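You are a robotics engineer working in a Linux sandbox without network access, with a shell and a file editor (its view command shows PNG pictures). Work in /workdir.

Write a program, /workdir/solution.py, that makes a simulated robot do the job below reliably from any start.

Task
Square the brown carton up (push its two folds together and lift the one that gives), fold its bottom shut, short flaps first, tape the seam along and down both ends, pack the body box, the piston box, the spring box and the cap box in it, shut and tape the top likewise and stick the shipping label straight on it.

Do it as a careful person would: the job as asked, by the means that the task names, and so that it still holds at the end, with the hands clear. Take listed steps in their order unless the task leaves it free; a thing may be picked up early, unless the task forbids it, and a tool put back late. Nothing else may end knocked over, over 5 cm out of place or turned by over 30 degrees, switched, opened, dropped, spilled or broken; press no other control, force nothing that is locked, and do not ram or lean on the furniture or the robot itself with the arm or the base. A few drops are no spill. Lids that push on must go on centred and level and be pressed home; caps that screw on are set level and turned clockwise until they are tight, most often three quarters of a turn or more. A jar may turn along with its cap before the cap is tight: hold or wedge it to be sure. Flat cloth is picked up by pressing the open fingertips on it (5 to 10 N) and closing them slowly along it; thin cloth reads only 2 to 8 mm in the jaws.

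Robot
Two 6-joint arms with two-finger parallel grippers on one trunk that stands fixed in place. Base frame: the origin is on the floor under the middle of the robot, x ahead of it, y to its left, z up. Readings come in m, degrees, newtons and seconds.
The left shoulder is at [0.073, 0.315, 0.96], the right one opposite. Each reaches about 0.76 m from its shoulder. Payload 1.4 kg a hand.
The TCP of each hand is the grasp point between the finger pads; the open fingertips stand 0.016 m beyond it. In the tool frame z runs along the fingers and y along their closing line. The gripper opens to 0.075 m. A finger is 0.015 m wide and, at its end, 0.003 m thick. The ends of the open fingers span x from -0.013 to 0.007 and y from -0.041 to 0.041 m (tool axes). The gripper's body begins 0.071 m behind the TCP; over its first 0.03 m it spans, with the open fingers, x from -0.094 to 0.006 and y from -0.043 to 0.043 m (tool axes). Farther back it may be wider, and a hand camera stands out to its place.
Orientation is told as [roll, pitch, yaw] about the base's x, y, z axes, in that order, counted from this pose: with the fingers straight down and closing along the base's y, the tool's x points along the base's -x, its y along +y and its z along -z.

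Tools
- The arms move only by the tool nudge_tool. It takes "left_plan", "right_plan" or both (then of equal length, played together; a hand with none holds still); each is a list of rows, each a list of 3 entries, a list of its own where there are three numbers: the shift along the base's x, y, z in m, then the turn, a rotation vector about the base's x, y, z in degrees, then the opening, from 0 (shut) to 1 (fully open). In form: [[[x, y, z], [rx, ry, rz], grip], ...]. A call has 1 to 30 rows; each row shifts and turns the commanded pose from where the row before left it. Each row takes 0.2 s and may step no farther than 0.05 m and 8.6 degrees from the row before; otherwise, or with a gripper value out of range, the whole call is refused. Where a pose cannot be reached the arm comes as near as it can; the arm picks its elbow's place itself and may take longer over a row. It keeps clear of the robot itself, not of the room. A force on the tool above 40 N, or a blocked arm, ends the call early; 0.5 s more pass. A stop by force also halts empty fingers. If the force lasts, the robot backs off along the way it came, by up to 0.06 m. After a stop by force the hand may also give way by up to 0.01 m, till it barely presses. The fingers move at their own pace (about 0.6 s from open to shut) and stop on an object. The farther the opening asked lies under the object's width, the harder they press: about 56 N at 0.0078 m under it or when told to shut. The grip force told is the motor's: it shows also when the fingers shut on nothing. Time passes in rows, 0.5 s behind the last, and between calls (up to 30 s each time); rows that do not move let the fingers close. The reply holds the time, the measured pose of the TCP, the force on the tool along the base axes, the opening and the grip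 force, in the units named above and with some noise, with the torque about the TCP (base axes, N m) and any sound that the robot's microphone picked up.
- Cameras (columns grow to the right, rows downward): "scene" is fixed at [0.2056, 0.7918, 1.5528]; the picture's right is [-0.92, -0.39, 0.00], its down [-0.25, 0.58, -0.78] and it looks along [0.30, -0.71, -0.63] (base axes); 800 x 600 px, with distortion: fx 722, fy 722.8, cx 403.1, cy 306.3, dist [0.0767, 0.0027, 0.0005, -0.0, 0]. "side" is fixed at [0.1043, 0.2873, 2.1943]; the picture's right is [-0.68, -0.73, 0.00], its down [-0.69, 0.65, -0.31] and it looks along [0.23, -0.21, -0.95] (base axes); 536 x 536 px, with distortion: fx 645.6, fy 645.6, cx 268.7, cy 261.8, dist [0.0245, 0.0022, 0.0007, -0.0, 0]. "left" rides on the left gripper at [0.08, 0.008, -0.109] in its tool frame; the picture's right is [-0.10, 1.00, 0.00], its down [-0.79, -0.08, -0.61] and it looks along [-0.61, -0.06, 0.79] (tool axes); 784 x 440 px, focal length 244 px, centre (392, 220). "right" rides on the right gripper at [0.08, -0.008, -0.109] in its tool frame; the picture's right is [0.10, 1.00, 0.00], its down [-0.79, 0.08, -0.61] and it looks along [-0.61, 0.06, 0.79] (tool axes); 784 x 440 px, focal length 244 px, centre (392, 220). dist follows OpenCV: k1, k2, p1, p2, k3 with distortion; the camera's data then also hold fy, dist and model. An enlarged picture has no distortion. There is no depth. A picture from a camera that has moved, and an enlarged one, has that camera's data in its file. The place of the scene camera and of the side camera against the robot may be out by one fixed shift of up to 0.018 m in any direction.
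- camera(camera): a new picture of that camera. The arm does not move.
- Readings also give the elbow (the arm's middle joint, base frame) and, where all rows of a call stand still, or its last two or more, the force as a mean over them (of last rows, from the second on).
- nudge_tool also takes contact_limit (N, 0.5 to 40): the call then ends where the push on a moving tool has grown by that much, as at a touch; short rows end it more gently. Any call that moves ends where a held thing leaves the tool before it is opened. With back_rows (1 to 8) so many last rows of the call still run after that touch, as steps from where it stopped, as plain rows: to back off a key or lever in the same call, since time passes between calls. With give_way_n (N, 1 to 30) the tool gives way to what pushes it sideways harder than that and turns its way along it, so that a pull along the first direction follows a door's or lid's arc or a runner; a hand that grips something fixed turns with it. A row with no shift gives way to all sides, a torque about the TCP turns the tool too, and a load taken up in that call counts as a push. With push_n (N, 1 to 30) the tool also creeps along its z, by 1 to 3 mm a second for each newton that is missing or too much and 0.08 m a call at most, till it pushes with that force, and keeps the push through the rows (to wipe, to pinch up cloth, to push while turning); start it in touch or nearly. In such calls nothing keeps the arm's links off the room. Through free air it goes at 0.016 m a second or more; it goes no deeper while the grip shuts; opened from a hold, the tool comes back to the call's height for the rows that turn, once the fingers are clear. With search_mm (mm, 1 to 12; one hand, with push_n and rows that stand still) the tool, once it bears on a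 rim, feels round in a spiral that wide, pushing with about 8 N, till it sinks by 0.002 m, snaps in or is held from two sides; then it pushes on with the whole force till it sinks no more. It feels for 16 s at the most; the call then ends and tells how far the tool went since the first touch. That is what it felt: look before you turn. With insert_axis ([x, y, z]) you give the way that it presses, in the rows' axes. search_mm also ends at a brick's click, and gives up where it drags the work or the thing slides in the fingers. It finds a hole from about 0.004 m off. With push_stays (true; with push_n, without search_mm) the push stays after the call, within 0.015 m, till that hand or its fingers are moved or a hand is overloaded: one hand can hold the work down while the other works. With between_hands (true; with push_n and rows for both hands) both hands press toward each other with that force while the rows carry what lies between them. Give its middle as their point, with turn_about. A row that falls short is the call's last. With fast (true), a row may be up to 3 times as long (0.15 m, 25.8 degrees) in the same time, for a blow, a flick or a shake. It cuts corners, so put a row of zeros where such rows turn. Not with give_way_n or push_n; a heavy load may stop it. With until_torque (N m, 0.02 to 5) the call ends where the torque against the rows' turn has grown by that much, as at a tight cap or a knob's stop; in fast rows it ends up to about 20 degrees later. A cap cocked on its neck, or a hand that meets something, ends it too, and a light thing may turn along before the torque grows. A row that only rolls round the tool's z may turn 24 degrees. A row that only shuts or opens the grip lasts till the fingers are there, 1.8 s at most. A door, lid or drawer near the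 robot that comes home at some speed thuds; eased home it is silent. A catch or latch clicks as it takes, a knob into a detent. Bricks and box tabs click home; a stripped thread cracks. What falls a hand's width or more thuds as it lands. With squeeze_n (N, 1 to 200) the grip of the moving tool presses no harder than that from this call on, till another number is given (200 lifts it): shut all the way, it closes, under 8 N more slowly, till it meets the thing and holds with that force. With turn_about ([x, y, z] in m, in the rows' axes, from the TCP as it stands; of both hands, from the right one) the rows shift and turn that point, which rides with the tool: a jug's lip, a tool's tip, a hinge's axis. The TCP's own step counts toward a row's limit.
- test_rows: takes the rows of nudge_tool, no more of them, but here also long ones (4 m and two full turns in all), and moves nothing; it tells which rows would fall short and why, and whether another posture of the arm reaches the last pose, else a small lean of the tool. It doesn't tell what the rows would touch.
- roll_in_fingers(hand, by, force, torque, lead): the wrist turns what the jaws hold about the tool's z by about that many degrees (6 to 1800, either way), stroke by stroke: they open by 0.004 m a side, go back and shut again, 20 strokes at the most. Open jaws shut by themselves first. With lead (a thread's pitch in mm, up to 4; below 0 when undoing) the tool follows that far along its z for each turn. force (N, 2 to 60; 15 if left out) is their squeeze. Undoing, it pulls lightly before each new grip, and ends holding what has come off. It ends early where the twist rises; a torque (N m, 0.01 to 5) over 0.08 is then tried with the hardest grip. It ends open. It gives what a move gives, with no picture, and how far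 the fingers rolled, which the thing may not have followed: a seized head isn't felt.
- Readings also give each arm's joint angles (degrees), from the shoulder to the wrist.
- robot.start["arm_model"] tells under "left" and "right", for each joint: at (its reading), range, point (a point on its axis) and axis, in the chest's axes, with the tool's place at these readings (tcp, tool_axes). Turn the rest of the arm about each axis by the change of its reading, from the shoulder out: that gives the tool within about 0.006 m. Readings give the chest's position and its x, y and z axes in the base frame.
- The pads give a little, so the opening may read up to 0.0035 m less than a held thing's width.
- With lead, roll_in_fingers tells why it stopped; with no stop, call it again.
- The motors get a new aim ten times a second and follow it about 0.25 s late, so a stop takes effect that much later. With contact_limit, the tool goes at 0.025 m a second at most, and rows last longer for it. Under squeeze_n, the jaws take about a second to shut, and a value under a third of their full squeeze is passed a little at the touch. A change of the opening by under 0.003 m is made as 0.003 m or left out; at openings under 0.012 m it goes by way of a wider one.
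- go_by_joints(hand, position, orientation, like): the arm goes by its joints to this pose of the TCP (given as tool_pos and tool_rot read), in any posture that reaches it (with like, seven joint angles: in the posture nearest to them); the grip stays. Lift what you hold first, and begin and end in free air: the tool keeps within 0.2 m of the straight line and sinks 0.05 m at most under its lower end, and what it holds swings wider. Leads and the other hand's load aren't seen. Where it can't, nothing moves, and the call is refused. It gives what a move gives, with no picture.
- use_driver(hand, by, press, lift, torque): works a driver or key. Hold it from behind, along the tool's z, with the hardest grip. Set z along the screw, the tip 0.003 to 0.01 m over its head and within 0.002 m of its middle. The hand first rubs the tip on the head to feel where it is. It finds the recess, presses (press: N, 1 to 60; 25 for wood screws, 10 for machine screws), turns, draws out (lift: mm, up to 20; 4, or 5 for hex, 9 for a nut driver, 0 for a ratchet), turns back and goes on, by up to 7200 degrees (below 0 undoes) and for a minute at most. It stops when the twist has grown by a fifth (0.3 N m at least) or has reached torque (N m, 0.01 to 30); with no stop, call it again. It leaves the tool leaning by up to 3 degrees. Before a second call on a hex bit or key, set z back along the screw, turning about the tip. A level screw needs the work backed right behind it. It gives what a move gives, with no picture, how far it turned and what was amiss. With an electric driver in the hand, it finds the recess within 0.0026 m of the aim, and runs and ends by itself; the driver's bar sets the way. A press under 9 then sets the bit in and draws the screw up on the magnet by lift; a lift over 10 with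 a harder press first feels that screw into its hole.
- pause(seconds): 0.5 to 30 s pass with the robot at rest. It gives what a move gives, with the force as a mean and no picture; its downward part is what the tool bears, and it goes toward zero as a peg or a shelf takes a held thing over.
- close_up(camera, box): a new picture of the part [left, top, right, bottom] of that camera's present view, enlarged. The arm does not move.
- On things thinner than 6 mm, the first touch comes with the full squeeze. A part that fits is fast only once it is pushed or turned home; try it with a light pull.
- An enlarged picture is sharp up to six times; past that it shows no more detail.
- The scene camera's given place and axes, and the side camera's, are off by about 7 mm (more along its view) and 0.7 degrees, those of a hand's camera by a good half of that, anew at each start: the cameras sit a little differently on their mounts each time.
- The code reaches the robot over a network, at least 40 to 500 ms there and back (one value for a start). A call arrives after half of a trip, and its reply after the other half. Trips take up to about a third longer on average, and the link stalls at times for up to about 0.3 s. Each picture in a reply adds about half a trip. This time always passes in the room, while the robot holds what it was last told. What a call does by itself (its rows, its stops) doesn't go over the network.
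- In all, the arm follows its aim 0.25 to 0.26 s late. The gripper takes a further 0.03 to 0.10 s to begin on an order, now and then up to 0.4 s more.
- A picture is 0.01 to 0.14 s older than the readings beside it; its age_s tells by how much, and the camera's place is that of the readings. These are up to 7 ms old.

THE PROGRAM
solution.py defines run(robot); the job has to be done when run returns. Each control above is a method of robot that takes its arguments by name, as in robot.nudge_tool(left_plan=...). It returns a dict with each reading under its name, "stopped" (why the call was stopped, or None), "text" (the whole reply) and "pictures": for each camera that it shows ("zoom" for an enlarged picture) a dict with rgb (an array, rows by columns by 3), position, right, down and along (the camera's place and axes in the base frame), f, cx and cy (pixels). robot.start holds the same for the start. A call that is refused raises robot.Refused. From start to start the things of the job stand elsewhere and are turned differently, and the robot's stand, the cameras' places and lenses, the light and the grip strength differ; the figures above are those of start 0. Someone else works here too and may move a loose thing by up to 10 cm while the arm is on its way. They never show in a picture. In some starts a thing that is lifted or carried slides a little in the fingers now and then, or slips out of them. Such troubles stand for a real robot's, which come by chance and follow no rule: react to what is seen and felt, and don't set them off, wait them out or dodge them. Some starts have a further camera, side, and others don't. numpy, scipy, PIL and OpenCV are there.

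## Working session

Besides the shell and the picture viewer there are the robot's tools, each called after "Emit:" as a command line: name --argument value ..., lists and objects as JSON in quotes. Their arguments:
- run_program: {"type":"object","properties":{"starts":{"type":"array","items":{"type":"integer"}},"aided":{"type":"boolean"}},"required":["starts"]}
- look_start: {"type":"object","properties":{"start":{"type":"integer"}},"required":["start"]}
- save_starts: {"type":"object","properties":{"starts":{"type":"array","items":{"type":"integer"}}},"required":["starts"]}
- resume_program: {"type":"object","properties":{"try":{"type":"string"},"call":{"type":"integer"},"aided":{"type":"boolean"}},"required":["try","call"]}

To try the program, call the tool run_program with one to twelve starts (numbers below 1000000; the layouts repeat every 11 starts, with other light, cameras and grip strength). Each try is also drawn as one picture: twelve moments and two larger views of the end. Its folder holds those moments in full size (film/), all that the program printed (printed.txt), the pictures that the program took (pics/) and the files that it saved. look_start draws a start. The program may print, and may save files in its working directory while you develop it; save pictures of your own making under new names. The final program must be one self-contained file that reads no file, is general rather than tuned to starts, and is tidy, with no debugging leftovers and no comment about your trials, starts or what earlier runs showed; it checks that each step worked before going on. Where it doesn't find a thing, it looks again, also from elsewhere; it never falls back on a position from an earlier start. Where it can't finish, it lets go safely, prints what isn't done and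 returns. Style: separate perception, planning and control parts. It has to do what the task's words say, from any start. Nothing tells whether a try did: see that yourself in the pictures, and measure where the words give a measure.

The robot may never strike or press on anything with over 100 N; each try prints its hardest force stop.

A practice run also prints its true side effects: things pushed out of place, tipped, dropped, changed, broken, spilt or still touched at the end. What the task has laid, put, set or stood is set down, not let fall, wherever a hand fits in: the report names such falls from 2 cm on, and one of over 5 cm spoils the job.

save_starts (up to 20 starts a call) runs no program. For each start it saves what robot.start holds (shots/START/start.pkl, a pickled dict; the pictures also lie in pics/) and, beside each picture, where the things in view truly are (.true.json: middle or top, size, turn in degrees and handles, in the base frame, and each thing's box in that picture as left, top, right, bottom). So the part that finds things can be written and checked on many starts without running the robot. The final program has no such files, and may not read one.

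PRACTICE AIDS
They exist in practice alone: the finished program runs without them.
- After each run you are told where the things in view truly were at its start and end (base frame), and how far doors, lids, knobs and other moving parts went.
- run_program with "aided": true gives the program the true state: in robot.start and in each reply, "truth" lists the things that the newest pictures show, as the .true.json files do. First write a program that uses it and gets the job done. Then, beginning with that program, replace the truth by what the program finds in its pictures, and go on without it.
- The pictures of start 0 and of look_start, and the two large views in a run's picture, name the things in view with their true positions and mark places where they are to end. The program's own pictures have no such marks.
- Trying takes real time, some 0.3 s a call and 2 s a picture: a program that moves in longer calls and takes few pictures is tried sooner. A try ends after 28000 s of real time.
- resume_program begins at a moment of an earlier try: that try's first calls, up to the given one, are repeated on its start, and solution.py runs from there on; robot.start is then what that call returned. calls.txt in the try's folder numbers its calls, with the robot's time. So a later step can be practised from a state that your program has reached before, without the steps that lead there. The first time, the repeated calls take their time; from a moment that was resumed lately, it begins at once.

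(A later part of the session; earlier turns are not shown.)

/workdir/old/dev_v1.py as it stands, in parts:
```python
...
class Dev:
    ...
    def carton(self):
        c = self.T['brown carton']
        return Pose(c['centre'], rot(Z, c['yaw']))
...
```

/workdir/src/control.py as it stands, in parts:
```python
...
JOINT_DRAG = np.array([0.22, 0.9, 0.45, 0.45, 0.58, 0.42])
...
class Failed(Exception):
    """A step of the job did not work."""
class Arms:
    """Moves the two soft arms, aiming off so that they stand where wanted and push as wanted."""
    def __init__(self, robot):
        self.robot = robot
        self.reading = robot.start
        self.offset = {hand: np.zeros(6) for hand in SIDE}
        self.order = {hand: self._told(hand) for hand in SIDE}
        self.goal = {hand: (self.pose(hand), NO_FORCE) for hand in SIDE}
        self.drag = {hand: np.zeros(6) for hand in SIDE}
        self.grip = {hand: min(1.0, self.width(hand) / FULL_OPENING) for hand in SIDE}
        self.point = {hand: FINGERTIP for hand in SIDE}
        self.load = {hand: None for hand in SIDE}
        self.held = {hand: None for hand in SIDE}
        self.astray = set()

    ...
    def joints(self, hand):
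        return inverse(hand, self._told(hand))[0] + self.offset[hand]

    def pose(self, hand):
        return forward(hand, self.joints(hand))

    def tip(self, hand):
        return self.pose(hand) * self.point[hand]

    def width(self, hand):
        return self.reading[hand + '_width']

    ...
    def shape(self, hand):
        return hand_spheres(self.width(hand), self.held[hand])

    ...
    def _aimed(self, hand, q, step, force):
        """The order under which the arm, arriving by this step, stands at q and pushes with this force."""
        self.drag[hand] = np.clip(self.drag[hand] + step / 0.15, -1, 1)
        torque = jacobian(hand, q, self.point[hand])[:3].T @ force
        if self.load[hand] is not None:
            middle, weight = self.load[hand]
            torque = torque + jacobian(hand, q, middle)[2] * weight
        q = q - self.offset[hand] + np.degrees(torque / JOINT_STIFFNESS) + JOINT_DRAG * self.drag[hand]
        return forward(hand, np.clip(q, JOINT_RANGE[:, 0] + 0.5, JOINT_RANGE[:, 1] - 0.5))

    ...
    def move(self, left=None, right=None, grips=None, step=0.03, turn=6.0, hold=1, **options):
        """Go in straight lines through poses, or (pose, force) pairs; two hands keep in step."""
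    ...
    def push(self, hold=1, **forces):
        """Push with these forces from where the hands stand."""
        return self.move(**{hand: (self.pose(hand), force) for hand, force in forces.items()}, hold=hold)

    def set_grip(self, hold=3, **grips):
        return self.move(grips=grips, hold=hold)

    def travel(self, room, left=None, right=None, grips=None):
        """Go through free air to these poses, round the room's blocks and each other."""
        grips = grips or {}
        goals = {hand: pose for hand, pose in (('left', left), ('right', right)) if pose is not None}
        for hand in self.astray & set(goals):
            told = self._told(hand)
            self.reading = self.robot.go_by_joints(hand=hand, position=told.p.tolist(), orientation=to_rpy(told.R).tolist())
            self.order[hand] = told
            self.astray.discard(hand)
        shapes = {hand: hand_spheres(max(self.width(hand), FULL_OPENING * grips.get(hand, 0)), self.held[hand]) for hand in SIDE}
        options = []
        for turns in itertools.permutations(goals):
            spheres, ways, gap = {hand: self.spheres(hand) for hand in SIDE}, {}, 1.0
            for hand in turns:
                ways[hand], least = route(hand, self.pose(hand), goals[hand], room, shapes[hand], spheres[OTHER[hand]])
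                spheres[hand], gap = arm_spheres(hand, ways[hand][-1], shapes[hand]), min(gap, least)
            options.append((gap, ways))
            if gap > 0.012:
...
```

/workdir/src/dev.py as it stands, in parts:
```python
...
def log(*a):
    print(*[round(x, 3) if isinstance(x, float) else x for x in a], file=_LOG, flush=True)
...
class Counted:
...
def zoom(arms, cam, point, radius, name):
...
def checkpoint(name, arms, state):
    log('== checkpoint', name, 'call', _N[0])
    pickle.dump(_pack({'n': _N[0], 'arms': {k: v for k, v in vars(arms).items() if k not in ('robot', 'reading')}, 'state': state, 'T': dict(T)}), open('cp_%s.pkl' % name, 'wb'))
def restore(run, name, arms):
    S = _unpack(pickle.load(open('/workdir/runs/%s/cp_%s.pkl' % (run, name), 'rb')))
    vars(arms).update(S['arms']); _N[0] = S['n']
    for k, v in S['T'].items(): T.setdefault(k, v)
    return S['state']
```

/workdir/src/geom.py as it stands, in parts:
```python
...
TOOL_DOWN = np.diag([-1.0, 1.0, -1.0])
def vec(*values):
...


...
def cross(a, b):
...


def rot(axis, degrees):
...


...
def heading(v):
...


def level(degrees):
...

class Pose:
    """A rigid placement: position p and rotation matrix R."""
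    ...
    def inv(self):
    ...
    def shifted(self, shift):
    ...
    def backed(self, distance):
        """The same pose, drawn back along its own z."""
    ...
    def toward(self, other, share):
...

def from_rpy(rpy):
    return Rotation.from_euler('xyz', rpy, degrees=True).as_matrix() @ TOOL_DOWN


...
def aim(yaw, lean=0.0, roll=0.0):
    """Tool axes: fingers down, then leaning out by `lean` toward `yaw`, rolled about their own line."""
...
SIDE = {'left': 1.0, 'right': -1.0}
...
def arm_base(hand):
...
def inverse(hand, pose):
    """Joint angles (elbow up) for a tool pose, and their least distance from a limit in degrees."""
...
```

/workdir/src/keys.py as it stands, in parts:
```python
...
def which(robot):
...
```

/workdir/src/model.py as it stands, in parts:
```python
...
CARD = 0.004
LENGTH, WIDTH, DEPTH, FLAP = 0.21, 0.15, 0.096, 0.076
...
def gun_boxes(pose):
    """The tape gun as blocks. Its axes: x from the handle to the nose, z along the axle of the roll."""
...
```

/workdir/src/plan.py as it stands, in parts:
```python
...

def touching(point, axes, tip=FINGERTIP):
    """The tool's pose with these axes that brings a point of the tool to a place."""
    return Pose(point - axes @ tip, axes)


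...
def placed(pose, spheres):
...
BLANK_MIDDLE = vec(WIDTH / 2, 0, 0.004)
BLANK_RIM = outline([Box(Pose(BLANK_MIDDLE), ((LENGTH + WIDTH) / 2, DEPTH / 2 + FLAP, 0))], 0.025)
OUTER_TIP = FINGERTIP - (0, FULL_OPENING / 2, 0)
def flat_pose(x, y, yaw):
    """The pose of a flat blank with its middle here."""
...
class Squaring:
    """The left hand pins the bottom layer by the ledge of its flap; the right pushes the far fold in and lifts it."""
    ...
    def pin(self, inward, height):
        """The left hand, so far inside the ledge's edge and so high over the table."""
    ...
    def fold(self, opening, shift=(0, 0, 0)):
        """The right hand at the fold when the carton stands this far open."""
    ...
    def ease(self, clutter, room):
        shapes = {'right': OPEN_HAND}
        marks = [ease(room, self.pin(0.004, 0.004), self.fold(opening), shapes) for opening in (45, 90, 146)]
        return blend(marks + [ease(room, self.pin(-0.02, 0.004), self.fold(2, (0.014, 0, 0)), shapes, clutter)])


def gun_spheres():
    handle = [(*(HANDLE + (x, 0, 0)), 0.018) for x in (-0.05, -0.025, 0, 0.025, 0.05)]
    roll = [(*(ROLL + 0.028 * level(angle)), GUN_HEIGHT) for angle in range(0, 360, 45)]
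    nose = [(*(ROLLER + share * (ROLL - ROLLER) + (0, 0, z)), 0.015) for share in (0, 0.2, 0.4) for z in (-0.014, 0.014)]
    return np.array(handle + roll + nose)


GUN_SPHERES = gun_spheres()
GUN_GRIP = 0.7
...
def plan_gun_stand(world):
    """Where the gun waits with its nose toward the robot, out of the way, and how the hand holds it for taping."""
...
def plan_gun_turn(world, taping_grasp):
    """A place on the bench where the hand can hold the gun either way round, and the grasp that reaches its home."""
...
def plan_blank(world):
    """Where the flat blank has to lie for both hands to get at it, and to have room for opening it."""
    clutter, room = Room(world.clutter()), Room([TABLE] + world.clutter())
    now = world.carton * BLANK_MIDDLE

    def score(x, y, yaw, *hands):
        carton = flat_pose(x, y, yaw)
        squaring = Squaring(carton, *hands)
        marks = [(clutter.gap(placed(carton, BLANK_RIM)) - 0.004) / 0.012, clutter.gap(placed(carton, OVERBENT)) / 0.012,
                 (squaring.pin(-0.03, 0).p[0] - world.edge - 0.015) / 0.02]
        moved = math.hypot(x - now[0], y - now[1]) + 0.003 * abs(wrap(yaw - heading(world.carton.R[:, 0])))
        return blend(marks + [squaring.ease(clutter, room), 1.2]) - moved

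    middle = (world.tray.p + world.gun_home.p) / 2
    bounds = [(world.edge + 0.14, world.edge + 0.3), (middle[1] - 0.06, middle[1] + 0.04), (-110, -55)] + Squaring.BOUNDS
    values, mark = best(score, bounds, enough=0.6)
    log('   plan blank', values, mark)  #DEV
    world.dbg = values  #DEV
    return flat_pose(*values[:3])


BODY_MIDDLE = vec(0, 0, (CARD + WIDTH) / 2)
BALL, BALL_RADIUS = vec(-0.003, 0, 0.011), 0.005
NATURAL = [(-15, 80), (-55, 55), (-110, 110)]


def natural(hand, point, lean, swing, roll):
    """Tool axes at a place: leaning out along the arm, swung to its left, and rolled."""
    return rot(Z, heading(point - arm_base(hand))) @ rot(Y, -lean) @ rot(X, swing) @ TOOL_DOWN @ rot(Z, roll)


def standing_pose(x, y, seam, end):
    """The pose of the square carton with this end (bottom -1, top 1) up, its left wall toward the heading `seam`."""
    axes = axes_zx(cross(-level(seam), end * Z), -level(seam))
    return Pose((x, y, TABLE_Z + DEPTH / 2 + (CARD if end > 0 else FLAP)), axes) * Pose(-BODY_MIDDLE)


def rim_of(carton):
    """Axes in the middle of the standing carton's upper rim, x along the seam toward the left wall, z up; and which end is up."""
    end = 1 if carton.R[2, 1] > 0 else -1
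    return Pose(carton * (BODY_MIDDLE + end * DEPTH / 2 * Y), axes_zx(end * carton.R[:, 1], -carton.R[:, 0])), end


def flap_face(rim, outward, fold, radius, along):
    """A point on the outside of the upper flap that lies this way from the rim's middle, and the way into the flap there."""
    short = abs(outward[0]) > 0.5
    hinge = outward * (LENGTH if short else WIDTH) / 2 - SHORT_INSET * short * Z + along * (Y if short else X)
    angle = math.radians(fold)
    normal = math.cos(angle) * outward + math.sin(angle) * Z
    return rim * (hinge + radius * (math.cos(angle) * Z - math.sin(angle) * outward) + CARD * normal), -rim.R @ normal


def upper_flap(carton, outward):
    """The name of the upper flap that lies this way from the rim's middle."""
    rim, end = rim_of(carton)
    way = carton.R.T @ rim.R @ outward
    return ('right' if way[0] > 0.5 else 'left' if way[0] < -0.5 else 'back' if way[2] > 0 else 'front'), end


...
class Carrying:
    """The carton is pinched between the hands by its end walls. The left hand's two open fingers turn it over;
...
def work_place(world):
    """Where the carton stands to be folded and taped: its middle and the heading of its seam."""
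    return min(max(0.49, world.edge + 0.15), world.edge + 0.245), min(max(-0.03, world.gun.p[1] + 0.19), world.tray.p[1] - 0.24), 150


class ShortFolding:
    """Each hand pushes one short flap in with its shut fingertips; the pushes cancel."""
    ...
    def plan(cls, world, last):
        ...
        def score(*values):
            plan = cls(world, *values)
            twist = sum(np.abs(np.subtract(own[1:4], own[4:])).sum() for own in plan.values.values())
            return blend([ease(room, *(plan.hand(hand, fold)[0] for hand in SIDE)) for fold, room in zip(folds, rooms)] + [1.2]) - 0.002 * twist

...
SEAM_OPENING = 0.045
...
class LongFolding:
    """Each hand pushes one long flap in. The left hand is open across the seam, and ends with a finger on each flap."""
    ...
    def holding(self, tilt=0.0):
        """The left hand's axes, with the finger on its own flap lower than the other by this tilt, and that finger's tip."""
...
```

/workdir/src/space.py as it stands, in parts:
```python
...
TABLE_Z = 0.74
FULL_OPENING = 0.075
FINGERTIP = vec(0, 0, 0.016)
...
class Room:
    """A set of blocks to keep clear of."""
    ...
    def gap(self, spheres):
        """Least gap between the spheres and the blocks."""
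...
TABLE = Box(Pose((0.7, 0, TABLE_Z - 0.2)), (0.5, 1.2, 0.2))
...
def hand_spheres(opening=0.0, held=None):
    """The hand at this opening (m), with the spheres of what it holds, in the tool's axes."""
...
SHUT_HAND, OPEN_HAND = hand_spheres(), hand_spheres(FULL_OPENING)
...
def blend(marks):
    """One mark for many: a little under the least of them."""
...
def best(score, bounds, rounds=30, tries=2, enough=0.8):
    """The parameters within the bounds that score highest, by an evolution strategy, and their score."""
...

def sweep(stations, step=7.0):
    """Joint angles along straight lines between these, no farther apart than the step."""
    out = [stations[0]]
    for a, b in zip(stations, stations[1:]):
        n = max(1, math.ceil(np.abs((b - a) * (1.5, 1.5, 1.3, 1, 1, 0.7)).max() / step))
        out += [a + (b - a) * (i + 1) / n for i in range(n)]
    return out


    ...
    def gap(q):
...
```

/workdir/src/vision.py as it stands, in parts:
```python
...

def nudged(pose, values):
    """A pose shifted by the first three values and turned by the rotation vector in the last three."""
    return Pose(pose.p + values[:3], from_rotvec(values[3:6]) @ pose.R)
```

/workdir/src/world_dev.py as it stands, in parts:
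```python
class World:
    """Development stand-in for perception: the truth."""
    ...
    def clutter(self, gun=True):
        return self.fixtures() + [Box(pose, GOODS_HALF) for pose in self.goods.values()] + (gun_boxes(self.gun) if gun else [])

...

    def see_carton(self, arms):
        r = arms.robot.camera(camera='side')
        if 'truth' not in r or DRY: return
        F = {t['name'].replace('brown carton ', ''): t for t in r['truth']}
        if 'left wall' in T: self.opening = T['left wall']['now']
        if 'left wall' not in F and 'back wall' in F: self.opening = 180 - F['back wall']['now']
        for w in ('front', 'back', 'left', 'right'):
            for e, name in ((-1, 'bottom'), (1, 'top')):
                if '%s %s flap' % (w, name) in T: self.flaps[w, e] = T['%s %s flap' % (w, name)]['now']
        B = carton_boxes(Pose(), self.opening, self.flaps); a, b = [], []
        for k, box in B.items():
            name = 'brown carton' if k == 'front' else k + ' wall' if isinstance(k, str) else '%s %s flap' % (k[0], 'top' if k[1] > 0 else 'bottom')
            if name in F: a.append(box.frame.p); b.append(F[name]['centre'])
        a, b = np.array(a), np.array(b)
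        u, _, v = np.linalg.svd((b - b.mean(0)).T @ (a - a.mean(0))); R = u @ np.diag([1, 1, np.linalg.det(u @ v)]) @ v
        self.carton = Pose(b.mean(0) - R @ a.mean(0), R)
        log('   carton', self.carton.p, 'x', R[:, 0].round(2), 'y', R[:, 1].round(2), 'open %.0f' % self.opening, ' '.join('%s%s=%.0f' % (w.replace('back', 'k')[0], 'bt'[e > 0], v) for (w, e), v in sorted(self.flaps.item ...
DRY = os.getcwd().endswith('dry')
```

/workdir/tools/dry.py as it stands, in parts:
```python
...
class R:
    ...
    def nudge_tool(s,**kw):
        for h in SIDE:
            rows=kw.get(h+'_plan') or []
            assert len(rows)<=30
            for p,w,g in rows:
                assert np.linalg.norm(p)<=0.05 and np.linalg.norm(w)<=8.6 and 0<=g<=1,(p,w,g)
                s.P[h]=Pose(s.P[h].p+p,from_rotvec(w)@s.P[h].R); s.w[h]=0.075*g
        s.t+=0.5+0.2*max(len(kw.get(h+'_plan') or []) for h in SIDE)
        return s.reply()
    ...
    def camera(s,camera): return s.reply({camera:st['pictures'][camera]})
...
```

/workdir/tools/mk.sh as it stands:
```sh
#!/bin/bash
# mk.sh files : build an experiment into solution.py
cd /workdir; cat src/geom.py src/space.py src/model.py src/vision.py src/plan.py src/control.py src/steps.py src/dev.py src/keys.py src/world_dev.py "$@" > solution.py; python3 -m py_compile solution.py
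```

```bash
cd /workdir; python3 - <<'EOF'
s=open('src/control.py').read()
s=s.replace('''        self.grip = {hand: min''','''        self.trim = {hand: np.zeros(6) for hand in SIDE}
        self.grip = {hand: min''')
s=s.replace("+ JOINT_DRAG * self.drag[hand]\n","+ JOINT_DRAG * self.drag[hand] + self.trim[hand]\n")
s=s.replace('''    def set_grip(self''','''    def settle(self, *hands, within=0.0015):
        """Correct the aim of hands in free air till they stand where they were sent."""
        for _ in range(3):
            errors = {hand: inverse(hand, self.goal[hand][0])[0] - self.joints(hand) for hand in hands
                      if np.linalg.norm(self.goal[hand][0] * self.point[hand] - self.tip(hand)) > within}
            if not errors:
                return
            for hand, error in errors.items():
                onward = error * self.drag[hand] > 0.05
                self.trim[hand] = np.clip(self.trim[hand] + np.where(onward, error, 0), -1.5, 1.5)
                self.drag[hand] = np.where(np.abs(error) > 0.1, np.sign(error), self.drag[hand])
            self.move(**{hand: self.goal[hand] for hand in errors}, hold=0)

    def set_grip(self''')
s=s.replace('''        shapes = {hand: hand_spheres(max(self.width''','''        for hand in goals:
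            self.trim[hand] = np.zeros(6)
        shapes = {hand: hand_spheres(max(self.width''')
open('src/control.py','w').write(s)
s=open('src/plan.py').read()
s=s.replace('''    return flat_pose(*values[:3])
''','''    return flat_pose(*values[:3])


class Dragging:
    """Both hands press on the flat blank with their fingertips and slide it over the table."""

    BOUNDS = [(-180, 180), (-0.1, 0.1), (-0.06, 0.06)] + 2 * NATURAL
    TOP = 0.010

    def __init__(self, start, goal, bearing, x, y, *turns):
        self.start, self.goal = (pose * Pose(BLANK_MIDDLE) for pose in (start, goal))
        self.spot = level(bearing) * (0.15, 0.10, 0)
        self.bulge, self.turns = vec(x, y, 0), {'left': turns[:3], 'right': turns[3:]}

    def middle(self, share):
        return self.start.toward(self.goal, share).shifted(math.sin(math.pi * share) * self.bulge)

    def hand(self, hand, share, off=0.0):
        point = self.middle(share) * (SIDE[hand] * self.spot)
        point[2] = TABLE_Z + self.TOP + BALL_RADIUS + off
        return touching(point, natural(hand, point, *self.turns[hand]), BALL)

    @classmethod
    def plan(cls, world, goal):
        clutter, room = Room(world.clutter()), Room([TABLE] + world.clutter())
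        shares = np.linspace(0, 1, 3 + int(world.carton.gap(goal)[1] / 20))
        rim = BLANK_RIM - (*BLANK_MIDDLE, 0)

        def score(*values):
            plan = cls(world.carton, goal, *values)
            hands = [[plan.hand(hand, share) for hand in SIDE] for share in shares]
            marks = [ease(room, *pair, fingers=clutter) for pair in hands] + [(pose.p[0] - world.edge - 0.01) / 0.02 for pair in hands for pose in pair]
            marks += [clutter.gap(placed(plan.middle(share), rim)) / 0.01 for share in np.linspace(0, 1, 2 * len(shares))[1:-1]]
            lean = sum(math.hypot(*turns[:2]) for turns in plan.turns.values())
            return blend(marks + [1.0]) + 4 * np.linalg.norm(plan.spot) - 3 * np.abs(plan.bulge).sum() - 0.004 * lean

        values, mark = best(score, cls.BOUNDS, enough=0.6)
        log('   plan drag', values.round(2), mark)  #DEV
        return cls(world.carton, goal, *values)
''',1)
s=s.replace("    world.dbg = values  #DEV\n","")
s=s.replace('''BODY_MIDDLE = vec(0, 0, (CARD + WIDTH) / 2)
BALL, BALL_RADIUS = vec(-0.003, 0, 0.011), 0.005
NATURAL = [(-15, 80), (-55, 55), (-110, 110)]


def natural(hand, point, lean, swing, roll):
    """Tool axes at a place: leaning out along the arm, swung to its left, and rolled."""
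    return rot(Z, heading(point - arm_base(hand))) @ rot(Y, -lean) @ rot(X, swing) @ TOOL_DOWN @ rot(Z, roll)
''','''BODY_MIDDLE = vec(0, 0, (CARD + WIDTH) / 2)
''')
s=s.replace('''def touching(''','''BALL, BALL_RADIUS = vec(-0.003, 0, 0.011), 0.005
NATURAL = [(-15, 80), (-55, 55), (-110, 110)]


def natural(hand, point, lean, swing, roll):
    """Tool axes at a place: leaning out along the arm, swung to its left, and rolled."""
    return rot(Z, heading(point - arm_base(hand))) @ rot(Y, -lean) @ rot(X, swing) @ TOOL_DOWN @ rot(Z, roll)


REST = {hand: Pose((0.3, 0.36 * side, 1.03), aim(-15 * side, 30)) for hand, side in SIDE.items()}


def touching(''',1)
s=s.replace('''        return blend(marks + [ease(room, self.pin(-0.02, 0.004), self.fold(2, (0.014, 0, 0)), shapes, clutter)])
''','''        return blend(marks + [ease(room, self.pin(-0.02, 0.004), self.fold(2, (0.014, 0, 0)), shapes, clutter)])

    @classmethod
    def plan(cls, world):
        clutter, room = Room(world.clutter()), Room([TABLE] + world.clutter())
        values, mark = best(lambda *values: cls(world.carton, *values).ease(clutter, room), cls.BOUNDS, enough=0.4)
        log('   plan square', values, mark)  #DEV
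        return cls(world.carton, *values)
''')
open('src/plan.py','w').write(s)
EOF
cat > src/steps.py <<'EOF'


# ---------------------------------------------------------------------------
# Control: the steps of the job
# ---------------------------------------------------------------------------

GUN_WEIGHT = 3.3
SPRING_BACK = 56.0


class Packer:
    def __init__(self, arms, world):
        self.arms, self.world = arms, world
        self.stand = self.taping_grasp = None

    # The tape gun

    def take_gun(self, grasp):
        arms, world = self.arms, self.world
        hand = world.gun * grasp
        arms.travel(world.room(), right=hand.shifted(0.075 * Z), grips={'right': GUN_GRIP})
        arms.move(right=hand, step=0.02)
        arms.settle('right', within=0.003)
        arms.set_grip(right=0)
        if not 0.014 < arms.width('right') < 0.03:
            raise Failed('the tape gun is not in the hand')
        self.gun_in_hand = arms.pose('right').inv() * world.gun
        arms.held['right'] = placed(self.gun_in_hand, GUN_SPHERES)
        arms.load['right'] = self.gun_in_hand.p, GUN_WEIGHT
        world.gun = None
        arms.move(right=[arms.pose('right').shifted(0.02 * Z), hand.shifted(0.085 * Z)], step=0.015)

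    def put_gun(self, pose):
        arms, world = self.arms, self.world
        hand = pose * self.gun_in_hand.inv()
        arms.travel(world.room(), right=hand.shifted(0.085 * Z))
        arms.move(right=hand.shifted(0.012 * Z), step=0.02)
        arms.settle('right', within=0.004)
        arms.load['right'] = self.gun_in_hand.p, 0.0
        arms.move(right=hand, step=0.005)
        arms.load['right'] = arms.held['right'] = None
        world.gun = pose
        arms.set_grip(right=GUN_GRIP)
        arms.move(right=hand.shifted(0.075 * Z))

    def turn_gun_round(self):
        """Leave the gun at its stand, where the hand can take it the way round that taping needs."""
        world = self.world
        self.stand, self.taping_grasp = plan_gun_stand(world)
        place, grasp = plan_gun_turn(world, self.taping_grasp)
        self.arms.travel(world.room(), left=REST['left'], grips={'left': 0})
        self.take_gun(grasp)
        self.put_gun(place)
        world.see_gun(self.arms)
        self.take_gun(self.taping_grasp)
        self.put_gun(self.stand)
        world.see_gun(self.arms)

    # Squaring the carton up

    def drag_blank(self, goal):
        arms, world = self.arms, self.world
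        plan = Dragging.plan(world, goal)
        arms.travel(world.room(), **{hand: plan.hand(hand, 0, 0.05) for hand in SIDE}, grips={'left': 0, 'right': 0})
        arms.move(**{hand: [plan.hand(hand, 0, 0.005), (plan.hand(hand, 0), -5 * Z)] for hand in SIDE}, step=0.015)
        shares = np.linspace(0, 1, 9)
        ways = {hand: [plan.hand(hand, share) for share in shares] for hand in SIDE}
        arms.move(**{hand: [(b, -5 * Z + 2.2 * (b.p - a.p) / (a.gap(b)[0] + 1e-4)) for a, b in zip(way, way[1:])]
                     for hand, way in ways.items()}, step=0.012)
        here = {hand: arms.pose(hand) for hand in SIDE}
        arms.move(**{hand: [(pose, -3 * Z), pose.shifted(0.05 * Z)] for hand, pose in here.items()})
        world.carton = goal

    def place_blank(self):
        world = self.world
        world.see_carton(self.arms)
        goal = plan_blank(world)
        for _ in range(4):
            distance, angle = (world.carton * Pose(BLANK_MIDDLE)).gap(goal * Pose(BLANK_MIDDLE))
            log('   blank off', distance, angle)  #DEV
            if distance < 0.009 and angle < 4:
                return
            self.drag_blank(goal)
            world.see_carton(self.arms)

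    def lift_fold(self, plan, openings):
        """Lead the right-hand fold along its arc: pushed toward the other fold at first, then round."""
        def force(opening):
            radial = rot(Y, -opening) @ X
            return plan.carton.R @ (min(3.0, 0.5 + opening / 14) * cross(radial, Y) - np.interp(opening, (0, 40, 100), (6, 2, 0)) * radial)

        self.arms.point['right'] = OUTER_TIP
        self.arms.move(right=[(plan.fold(opening), force(opening)) for opening in openings], step=0.01)
        self.arms.point['right'] = FINGERTIP

    def square_up(self):
        arms, world = self.arms, self.world
        plan = Squaring.plan(world)
        beside = vec(0.014, 0, 0)
        arms.travel(world.room(), plan.pin(-0.025, 0.06), plan.fold(2, beside + 0.07 * Z), grips={'left': 0, 'right': 1})
        arms.move(plan.pin(-0.025, 0.012), plan.fold(2, beside + 0.014 * Z), step=0.015)
        arms.settle('left', 'right', within=0.003)
        arms.move((plan.pin(-0.025, -0.003), -2.5 * Z), (plan.fold(2, beside), -1.5 * Z), step=0.005)
        table = arms.tip('left')[2] - TABLE_Z
        log('   table', table, (arms.pose('right') * OUTER_TIP)[2] - TABLE_Z)  #DEV
        arms.move([plan.pin(-0.025, table + 0.02), plan.pin(-0.012, table + 0.02), plan.pin(-0.012, table + 0.0075)], step=0.006)
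        arms.settle('left')
        arms.move(plan.pin(0.011, table + 0.0075), step=0.005)
        arms.push(left=plan.carton.R @ Y - 3 * Z)
        log('   ledge', arms.tip('left')[2] - TABLE_Z - table)  #DEV
        arms.push(left=plan.carton.R @ Y - 15 * Z)
        world.see_carton(arms)
        plan.carton = world.carton
        arms.move(right=(plan.fold(2), plan.carton.R @ vec(-6, 0, -1.5)), step=0.005)
        self.lift_fold(plan, np.linspace(2, 30, 6)[1:])
        world.see_carton(arms)
        if world.opening < 15:
            raise Failed('the carton did not open')
        start, last = 30, 90 + SPRING_BACK - 4
        for _ in range(3):
            self.lift_fold(plan, np.linspace(start, last, 10)[1:])
            world.see_carton(arms)
            arms.move(right=[plan.fold(opening) for opening in np.linspace(last, 90, 5)[1:]] + [plan.fold(85, (0.025, 0, 0.01))], step=0.02)
            world.see_carton(arms)
            if world.opening > 87:
                break
            start, last = world.opening - 10, last + 90 - world.opening
        arms.push(left=-1 * Z)
        arms.move(arms.pose('left').shifted(0.03 * Z).backed(0.04), plan.fold(85, (0.04, 0, 0.05)))
        world.see_carton(arms)

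    # Turning the carton over

    def carry(self, goal, rolls):
        arms, world = self.arms, self.world
        plan, _ = Carrying.plan(world, goal, rolls)

        def clear(share):
            return [hand.backed(0.025).shifted(0.015 * Z) for hand in plan.hands(share, 0, 0.012)[:2]]

        def pinch(stages, squeeze=5.0, **pace):
            hands = [plan.hands(*stage) for stage in stages]
            arms.move([(left, squeeze * across) for left, _, across in hands], [(right, -squeeze * across) for _, right, across in hands], **pace)

        arms.travel(world.room(), *clear(0), grips={'left': 1, 'right': 0})
        pinch([(0, 0, 0.008)], 0, step=0.015)
        arms.settle('left', 'right', within=0.003)
        pinch([(0, 0)], 1.5, step=0.004)
        pinch([(0, 0)])
        pinch([(0, plan.CLEAR)], step=0.01)
        world.see_carton(arms)  #DEV
        pinch([(share, plan.CLEAR) for share in np.linspace(0, 1, 17)[1:]], step=0.02)
        world.see_carton(arms)  #DEV
        pinch([(1, -0.004)], step=0.008)
        pinch([(1, -0.002, 0), (1, 0, 0.016)], 0, step=0.008)
        arms.move(*clear(1))
        world.carton = goal
        world.see_carton(arms)

    # Folding

    def press_flaps(self, plan, folds, strength):
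        ways = {hand: [(pose, inward * strength * min(1.0, fold / 90)) for fold in folds for pose, inward in [plan.hand(hand, fold)]] for hand in SIDE}
        self.arms.move(**ways, step=0.012)

    def fold_short_flaps(self):
        arms, world = self.arms, self.world
        end = rim_of(world.carton)[1]
        last = 145 if end < 0 else 130
        plan, _ = ShortFolding.plan(world, last)
        arms.travel(world.room(), *(plan.hand(hand, 0, 0.025)[0].shifted(0.02 * Z) for hand in SIDE), grips={'left': 0, 'right': 0})
        arms.move(*(plan.hand(hand, 0, 0.01)[0] for hand in SIDE), step=0.012)
        arms.settle('left', 'right', within=0.003)
        for a, b in ((0, 45), (45, 90), (90, last)):
            self.press_flaps(plan, np.linspace(a, b, 5)[1:], 2.5)
            world.see_carton(arms)  #DEV
        arms.move(*([plan.hand(hand, fold)[0] for fold in np.linspace(last, 70, 5)[1:]] + [plan.hand(hand, 70, 0.06)[0]] for hand in SIDE), step=0.02)
        world.flaps.update({upper_flap(world.carton, way): last - SPRING_BACK for way in (X, -X)})
        world.see_carton(arms)

    def fold_long_flaps(self):
        arms, world = self.arms, self.world
        plan, _ = LongFolding.plan(world)
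        arms.travel(world.room(), *(plan.hand(hand, 0, 0.025)[0].shifted(0.02 * Z) for hand in SIDE), grips={'left': SEAM_OPENING / FULL_OPENING, 'right': 0})
        arms.move(*(plan.hand(hand, 0, 0.01)[0] for hand in SIDE), step=0.012)
        arms.settle('left', 'right', within=0.003)
        arms.point['left'] = plan.holding()[1]
        for a, b in ((0, 45), (45, 90)):
            self.press_flaps(plan, np.linspace(a, b, 5)[1:], 4.0)
            world.see_carton(arms)  #DEV
        arms.point['left'] = FINGERTIP
        arms.move(left=[(plan.hand('left', 90, 0, 8)[0], -4.5 * Z), (plan.hand('left', 90, 0, 0)[0], -10 * Z)])
        arms.move(right=[plan.hand('right', 90)[0], plan.hand('right', 90, 0.04)[0].backed(0.03)])
        world.flaps.update({upper_flap(world.carton, way): 90 for way in (Y, -Y)})
        world.see_carton(arms)
EOF
python3 - <<'EOF'
s=open('/workdir/src/world_dev.py').read()
s=s.replace("(gun_boxes(self.gun) if gun else [])","(gun_boxes(self.gun) if gun and self.gun else [])")
s=s.replace('''    def see_carton(self''','''    def see_gun(self, arms):
        for cam in ('side', 'scene', 'right'):
            F = {t['name']: t for t in arms.robot.camera(camera=cam).get('truth') or []}
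            if DRY: return
            if 'red tape gun' in F:
                t = F['red tape gun']; log('   gun', t['centre'], t['yaw'], t['tilt'], 'expected', self.gun and self.gun.p, self.gun and round(heading(self.gun.R[:, 0])))
                if self.gun: self.gun = Pose(t['centre'], rot(Z, t['yaw']))
                return

    def see_carton(self''')
s=s.replace("        if 'truth' not in r or DRY: return\n","        if DRY: self.opening = 90 if self.opening > 2 or arms.force('left')[0] == 99 or arms.goal['left'][1][2] < -10 else 2; return\n")
open('/workdir/src/world_dev.py','w').write(s)
EOF
cat > exp/m1.py <<'EOF'
def begin(robot, resume=None):
    robot = Counted(robot); arms = Arms(robot)
    if resume:
        S = restore(*resume, arms); P = S['packer']; P.arms = arms
    else:
        n = which(robot); world = World(n); P = Packer(arms, world)
        if n % 11 in World.OFFSETS: arms.offset = dict(zip(SIDE, map(np.array, World.OFFSETS[n % 11])))
    def cp(name):
        del P.arms; checkpoint(name, arms, {'packer': P}); P.arms = arms
    return P, arms, P.world, cp
EOF
cat > exp/a1.py <<'EOF'
def run(robot):
    P, arms, world, cp = begin(robot)
    try:
        P.turn_gun_round(); cp('gun')
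        P.place_blank(); cp('blank')
        P.square_up(); cp('square')
        P.carry(standing_pose(*work_place(world), -1), [-90]); cp('up')
        P.fold_short_flaps(); cp('short')
        zoom(arms, 'scene', world.carton * BODY_MIDDLE, 0.2, 'short')
        P.fold_long_flaps(); cp('long')
        zoom(arms, 'scene', world.carton * BODY_MIDDLE, 0.2, 'long')
    except Failed as e:
        log('!! FAILED', e)
EOF
sed -i 's#src/world_dev.py "\$@"#src/world_dev.py exp/m1.py "$@"#' tools/mk.sh
tools/mk.sh exp/a1.py; for n in 5 3; do python3 tools/dry.py $n; grep plan tmp/dry/log.txt | cut -c1-150; done
```

```text
!! FAILED the tape gun is not in the hand
start 5 calls 7 t 10
   plan stand [  0.419  -0.202 166.691  -2.646  -0.057] 0.546 0.995 [ 0.081 -0.027]
   plan turn [  0.469  -0.002 -37.897  16.942  -0.077] 1.092
!! FAILED the tape gun is not in the hand
start 3 calls 7 t 9
   plan stand [  0.367  -0.193 181.889   4.339  -0.056] 0.686 1.073 [ 0.079 -0.029]
   plan turn [  0.396   0.009 -35.094  11.771  -0.072] 1.675
```

```bash
cd /workdir; sed -i 's/s.w\[h\]=0.075\*g$/s.w[h]=max(0.075*g,0.02 if h=="right" and s.P[h].p[2]<0.8 and s.w[h]<0.06 and s.w[h]>0.015 else 0)/' tools/dry.py; for n in 5 3; do python3 tools/dry.py $n; grep plan tmp/dry/log.txt | cut -c1-150; done
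```

```text
   !! margin 64 left -5.0 [ -15.   53.  101.  -19.   12. -123.]
   !! margin 65 left -1.2 [ -12.   57.  102.  -33.   15. -113.]
   !! margin 80 right -8.0 [ 23.  61.  14.  69.  86. -32.]
   !! margin 91 right -8.0 [ 28.  59.  14.  78.  83. -32.]
   !! margin 94 right -7.5 [  8.  16.  96.  35.  41. -25.]
start 5 calls 106 t 156
   plan stand [  0.419  -0.202 166.691  -2.646  -0.057] 0.546 0.995 [ 0.081 -0.027]
   plan turn [  0.469  -0.002 -37.897  16.942  -0.077] 1.092
   plan blank [   0.564    0.053 -101.561    0.016   31.892   -5.501    0.03    14.221   14.379   37.311  -30.   ] 0.889
   plan drag [-180.      0.     -0.      7.34    1.86   93.11   10.01   -1.31   83.23] 1.519
   plan square [ -0.016  31.258   8.487   0.031  12.791  11.81   41.905 -29.633] 1.089
   plan carry -90 [-104.65   36.06   -0.01    0.      0.04   -1.24   53.4    52.08   52.13   53.36   52.65   51.48] -0.036
   plan short [ -0.01  -0.01  43.9   20.61 -98.21  69.17  23.68 -99.35  -0.    36.29   2.85 -30.71  21.54   8.79 -30.08] -0.51
   plan long [  0.07  41.94 -57.49  -0.03  45.86  37.31  -4.92  29.69  37.28  -9.41] 0.565
   !! margin 63 left -13.4 [ -19.   51.  114.  -29.    6. -131.]
   !! margin 64 left -4.8 [ -15.   57.  116.  -56.    9. -112.]
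   !! margin 78 right -8.0 [ 26.  62.  14.  66.  96. -23.]
start 3 calls 104 t 154
   plan stand [  0.367  -0.193 181.889   4.339  -0.056] 0.686 1.073 [ 0.079 -0.029]
   plan turn [  0.396   0.009 -35.094  11.771  -0.072] 1.675
   plan blank [   0.491    0.07  -107.295    0.014   30.561   10.671   -0.013   30.919  -10.      34.227  -18.252] 0.399
   plan drag [-176.98    0.     -0.01    0.56   -0.01   94.39   -0.71   -0.1   -58.91] 1.554
   plan square [ -0.003  32.     -2.008  -0.024  24.729  -9.646  28.983 -26.133] 1.027
   plan carry -90 [-96.11  40.59   0.    -0.01   0.04  -2.53  67.36  49.22  63.07  66.53  49.07  65.27] -0.434
   plan short [ -0.02  -0.01  58.76 -11.98  59.19  80.   -12.16  61.87   0.01  38.21  -5.67 -23.98  36.02 -10.24 -31.93] -0.488
   plan long [  0.07  45.79  -4.11  -0.03  46.76  45.52 -26.41  38.23  45.57 -28.21] 0.553
```

```bash
cd /workdir; python3 - <<'EOF'
s=open('src/vision.py').read()
a=s.index('\n\ndef nudged(')
nud=s[a:]
open('src/vision.py','w').write(s[:a])
s=open('src/geom.py').read()
s=s.replace('\n\ndef from_rpy(',nud+'\n\ndef from_rpy(',1)
open('src/geom.py','w').write(s)
s=open('src/space.py').read()
s=s.replace('''def sweep(''','''def standing_off(room, hand, pose, shift, shape=SHUT_HAND):
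    """A free pose for the hand, as near as may be to this pose shifted."""
    def score(*values):
        free = ease(room, **{hand: nudged(pose.shifted(shift), values)}, shapes={hand: shape}, fingers=room)
        return blend([free, 0.5]) - 15 * np.linalg.norm(values[:3]) - 0.02 * np.linalg.norm(values[3:])

    values, mark = best(score, [(-0.025, 0.025)] * 3 + [(-15, 15)] * 3, 10, 1)
    return nudged(pose.shifted(shift), values if mark > score(*[0] * 6) else [0] * 6)


def sweep(''')
open('src/space.py','w').write(s)
s=open('src/plan.py').read()
s=s.replace("min(max(0.49, world.edge + 0.15), world.edge + 0.245), min(max(-0.03, world.gun.p[1] + 0.19), world.tray.p[1] - 0.24), 150","min(max(0.475, world.edge + 0.15), world.edge + 0.245), min(max(-0.05, world.gun.p[1] + 0.2), world.tray.p[1] - 0.24), 142")
s=s.replace("twist = sum(np.abs(np.subtract(own[1:4], own[4:])).sum() for own in plan.values.values())","twist = sum(np.abs(np.subtract(own[1:4], own[4:])).sum() + abs(own[3]) / 2 for own in plan.values.values())")
open('src/plan.py','w').write(s)
s=open('src/steps.py').read()
s=s.replace('''    # The tape gun
''','''    def approach(self, grips, **goals):
        """Travel to free poses near the given ones; each goal is a pose and the way to stand off from it."""
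        room = self.world.room()
        self.arms.travel(room, **{hand: standing_off(room, hand, *goal, hand_spheres(grips[hand] * FULL_OPENING)) for hand, goal in goals.items()},
                         grips=grips)

    def withdraw(self, **shifts):
        """Take the hands off the work, each about this way."""
        arms, room = self.arms, self.world.room()
        arms.move(**{hand: standing_off(room, hand, arms.goal[hand][0], shift, arms.shape(hand)) for hand, shift in shifts.items()}, step=0.02)

    # The tape gun
''')
s=s.replace('''        def clear(share):
            return [hand.backed(0.025).shifted(0.015 * Z) for hand in plan.hands(share, 0, 0.012)[:2]]

''','')
s=s.replace('''        arms.travel(world.room(), *clear(0), grips={'left': 1, 'right': 0})
''','''        left, right, across = plan.hands(0, 0)
        self.approach({'left': 1, 'right': 0}, left=(left, 0.015 * Z - 0.025 * across), right=(right, 0.015 * Z + 0.025 * across))
''')
s=s.replace('''        pinch([(1, -0.002, 0), (1, 0, 0.016)], 0, step=0.008)
        arms.move(*clear(1))
        world.carton = goal
''','''        pinch([(1, -0.002, 0), (1, 0, 0.012)], 0, step=0.008)
        world.carton = goal
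        self.withdraw(left=0.01 * Z - 0.02 * goal.R[:, 0], right=0.01 * Z + 0.02 * goal.R[:, 0])
''')
s=s.replace('''        arms.travel(world.room(), *(plan.hand(hand, 0, 0.025)[0].shifted(0.02 * Z) for hand in SIDE), grips={'left': 0, 'right': 0})
        arms.move(*(plan.hand(hand, 0, 0.01)[0] for hand in SIDE), step=0.012)
        arms.settle('left', 'right', within=0.003)
''','''        self.meet_flaps(plan, 0)
''')
s=s.replace('''        arms.travel(world.room(), *(plan.hand(hand, 0, 0.025)[0].shifted(0.02 * Z) for hand in SIDE), grips={'left': SEAM_OPENING / FULL_OPENING, 'right': 0})
        arms.move(*(plan.hand(hand, 0, 0.01)[0] for hand in SIDE), step=0.012)
        arms.settle('left', 'right', within=0.003)
''','''        self.meet_flaps(plan, SEAM_OPENING / FULL_OPENING)
''')
s=s.replace('''    def press_flaps(''','''    def meet_flaps(self, plan, left_grip):
        starts = {hand: plan.hand(hand, 0, 0.008) for hand in SIDE}
        self.approach({'left': left_grip, 'right': 0}, **{hand: (pose, -0.02 * inward) for hand, (pose, inward) in starts.items()})
        self.arms.move(**{hand: pose for hand, (pose, _) in starts.items()}, step=0.012)
        self.arms.settle('left', 'right', within=0.003)

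    def press_flaps(''')
s=s.replace('''[plan.hand(hand, fold)[0] for fold in np.linspace(last, 70, 5)[1:]] + [plan.hand(hand, 70, 0.06)[0]] for hand in SIDE), step=0.02)
        world.flaps.update({upper_flap(world.carton, way): last - SPRING_BACK for way in (X, -X)})
''','''[plan.hand(hand, fold)[0] for fold in np.linspace(last, 65, 5)[1:]] for hand in SIDE), step=0.02)
        world.flaps.update({upper_flap(world.carton, way): last - SPRING_BACK for way in (X, -X)})
        self.withdraw(left=0.02 * Z, right=0.02 * Z)
''')
s=s.replace('''        arms.move(right=[plan.hand('right', 90)[0], plan.hand('right', 90, 0.04)[0].backed(0.03)])
        world.flaps.update({upper_flap(world.carton, way): 90 for way in (Y, -Y)})
''','''        world.flaps.update({upper_flap(world.carton, way): 90 for way in (Y, -Y)})
        arms.move(right=plan.hand('right', 90, 0.005)[0])
        self.withdraw(right=0.035 * Z + 0.02 * plan.rim.R[:, 1])
''')
open('src/steps.py','w').write(s)
EOF
tools/mk.sh exp/a1.py; for n in 5 3; do python3 tools/dry.py $n; grep plan tmp/dry/log.txt | cut -c1-150 | tail -3; done
```

```text
start 5 calls 107 t 151
   plan carry -90 [-103.8    35.67   -0.     -0.01    0.03   -4.23   65.53   51.33   61.66   66.91   50.28   62.18] -0.031
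   plan short [ -0.01  -0.01  80.     3.27   1.52  39.57   5.02   3.29   0.01  43.78  19.42 -16.76  28.42  14.97 -15.84] -0.38
   plan long [  0.08  46.07  -9.6   -0.03  48.47  33.87 -15.1   38.39  36.1  -13.63] 0.556
   !! margin 64 left -8.5 [  -7.   73.   30.   94.   44. -126.]
   !! margin 65 left -8.5 [  -7.   73.   30.   94.   44. -126.]
   !! margin 66 left -8.5 [  -7.   73.   30.   94.   44. -126.]
   !! margin 67 left -8.5 [  -7.   73.   30.   94.   44. -126.]
   !! margin 68 left -8.1 [  -7.   70.   36.   91.   44. -125.]
   !! margin 69 left -7.3 [  -7.   70.   36.   91.   44. -125.]
   !! margin 70 left -9.8 [  -7.   71.   29.   98.   44. -125.]
   !! margin 72 left -0.6 [  7.  35. 137. -62.  19.  64.]
start 3 calls 107 t 157
   plan carry -90 [-170.74   42.     -0.     -0.      0.02   -1.3    49.83   44.22  102.87   57.96   45.92   98.4 ] -0.928
   plan short [ -0.02   0.01  79.19   8.03  -9.13  38.11  -1.16   6.56   0.01  41.19  20.36  -4.18  20.19  28.87 -47.57] -0.361
   plan long [  0.07  46.27  -9.82  -0.03  52.51  45.5  -37.54  39.79  44.78 -37.35] 0.549
```

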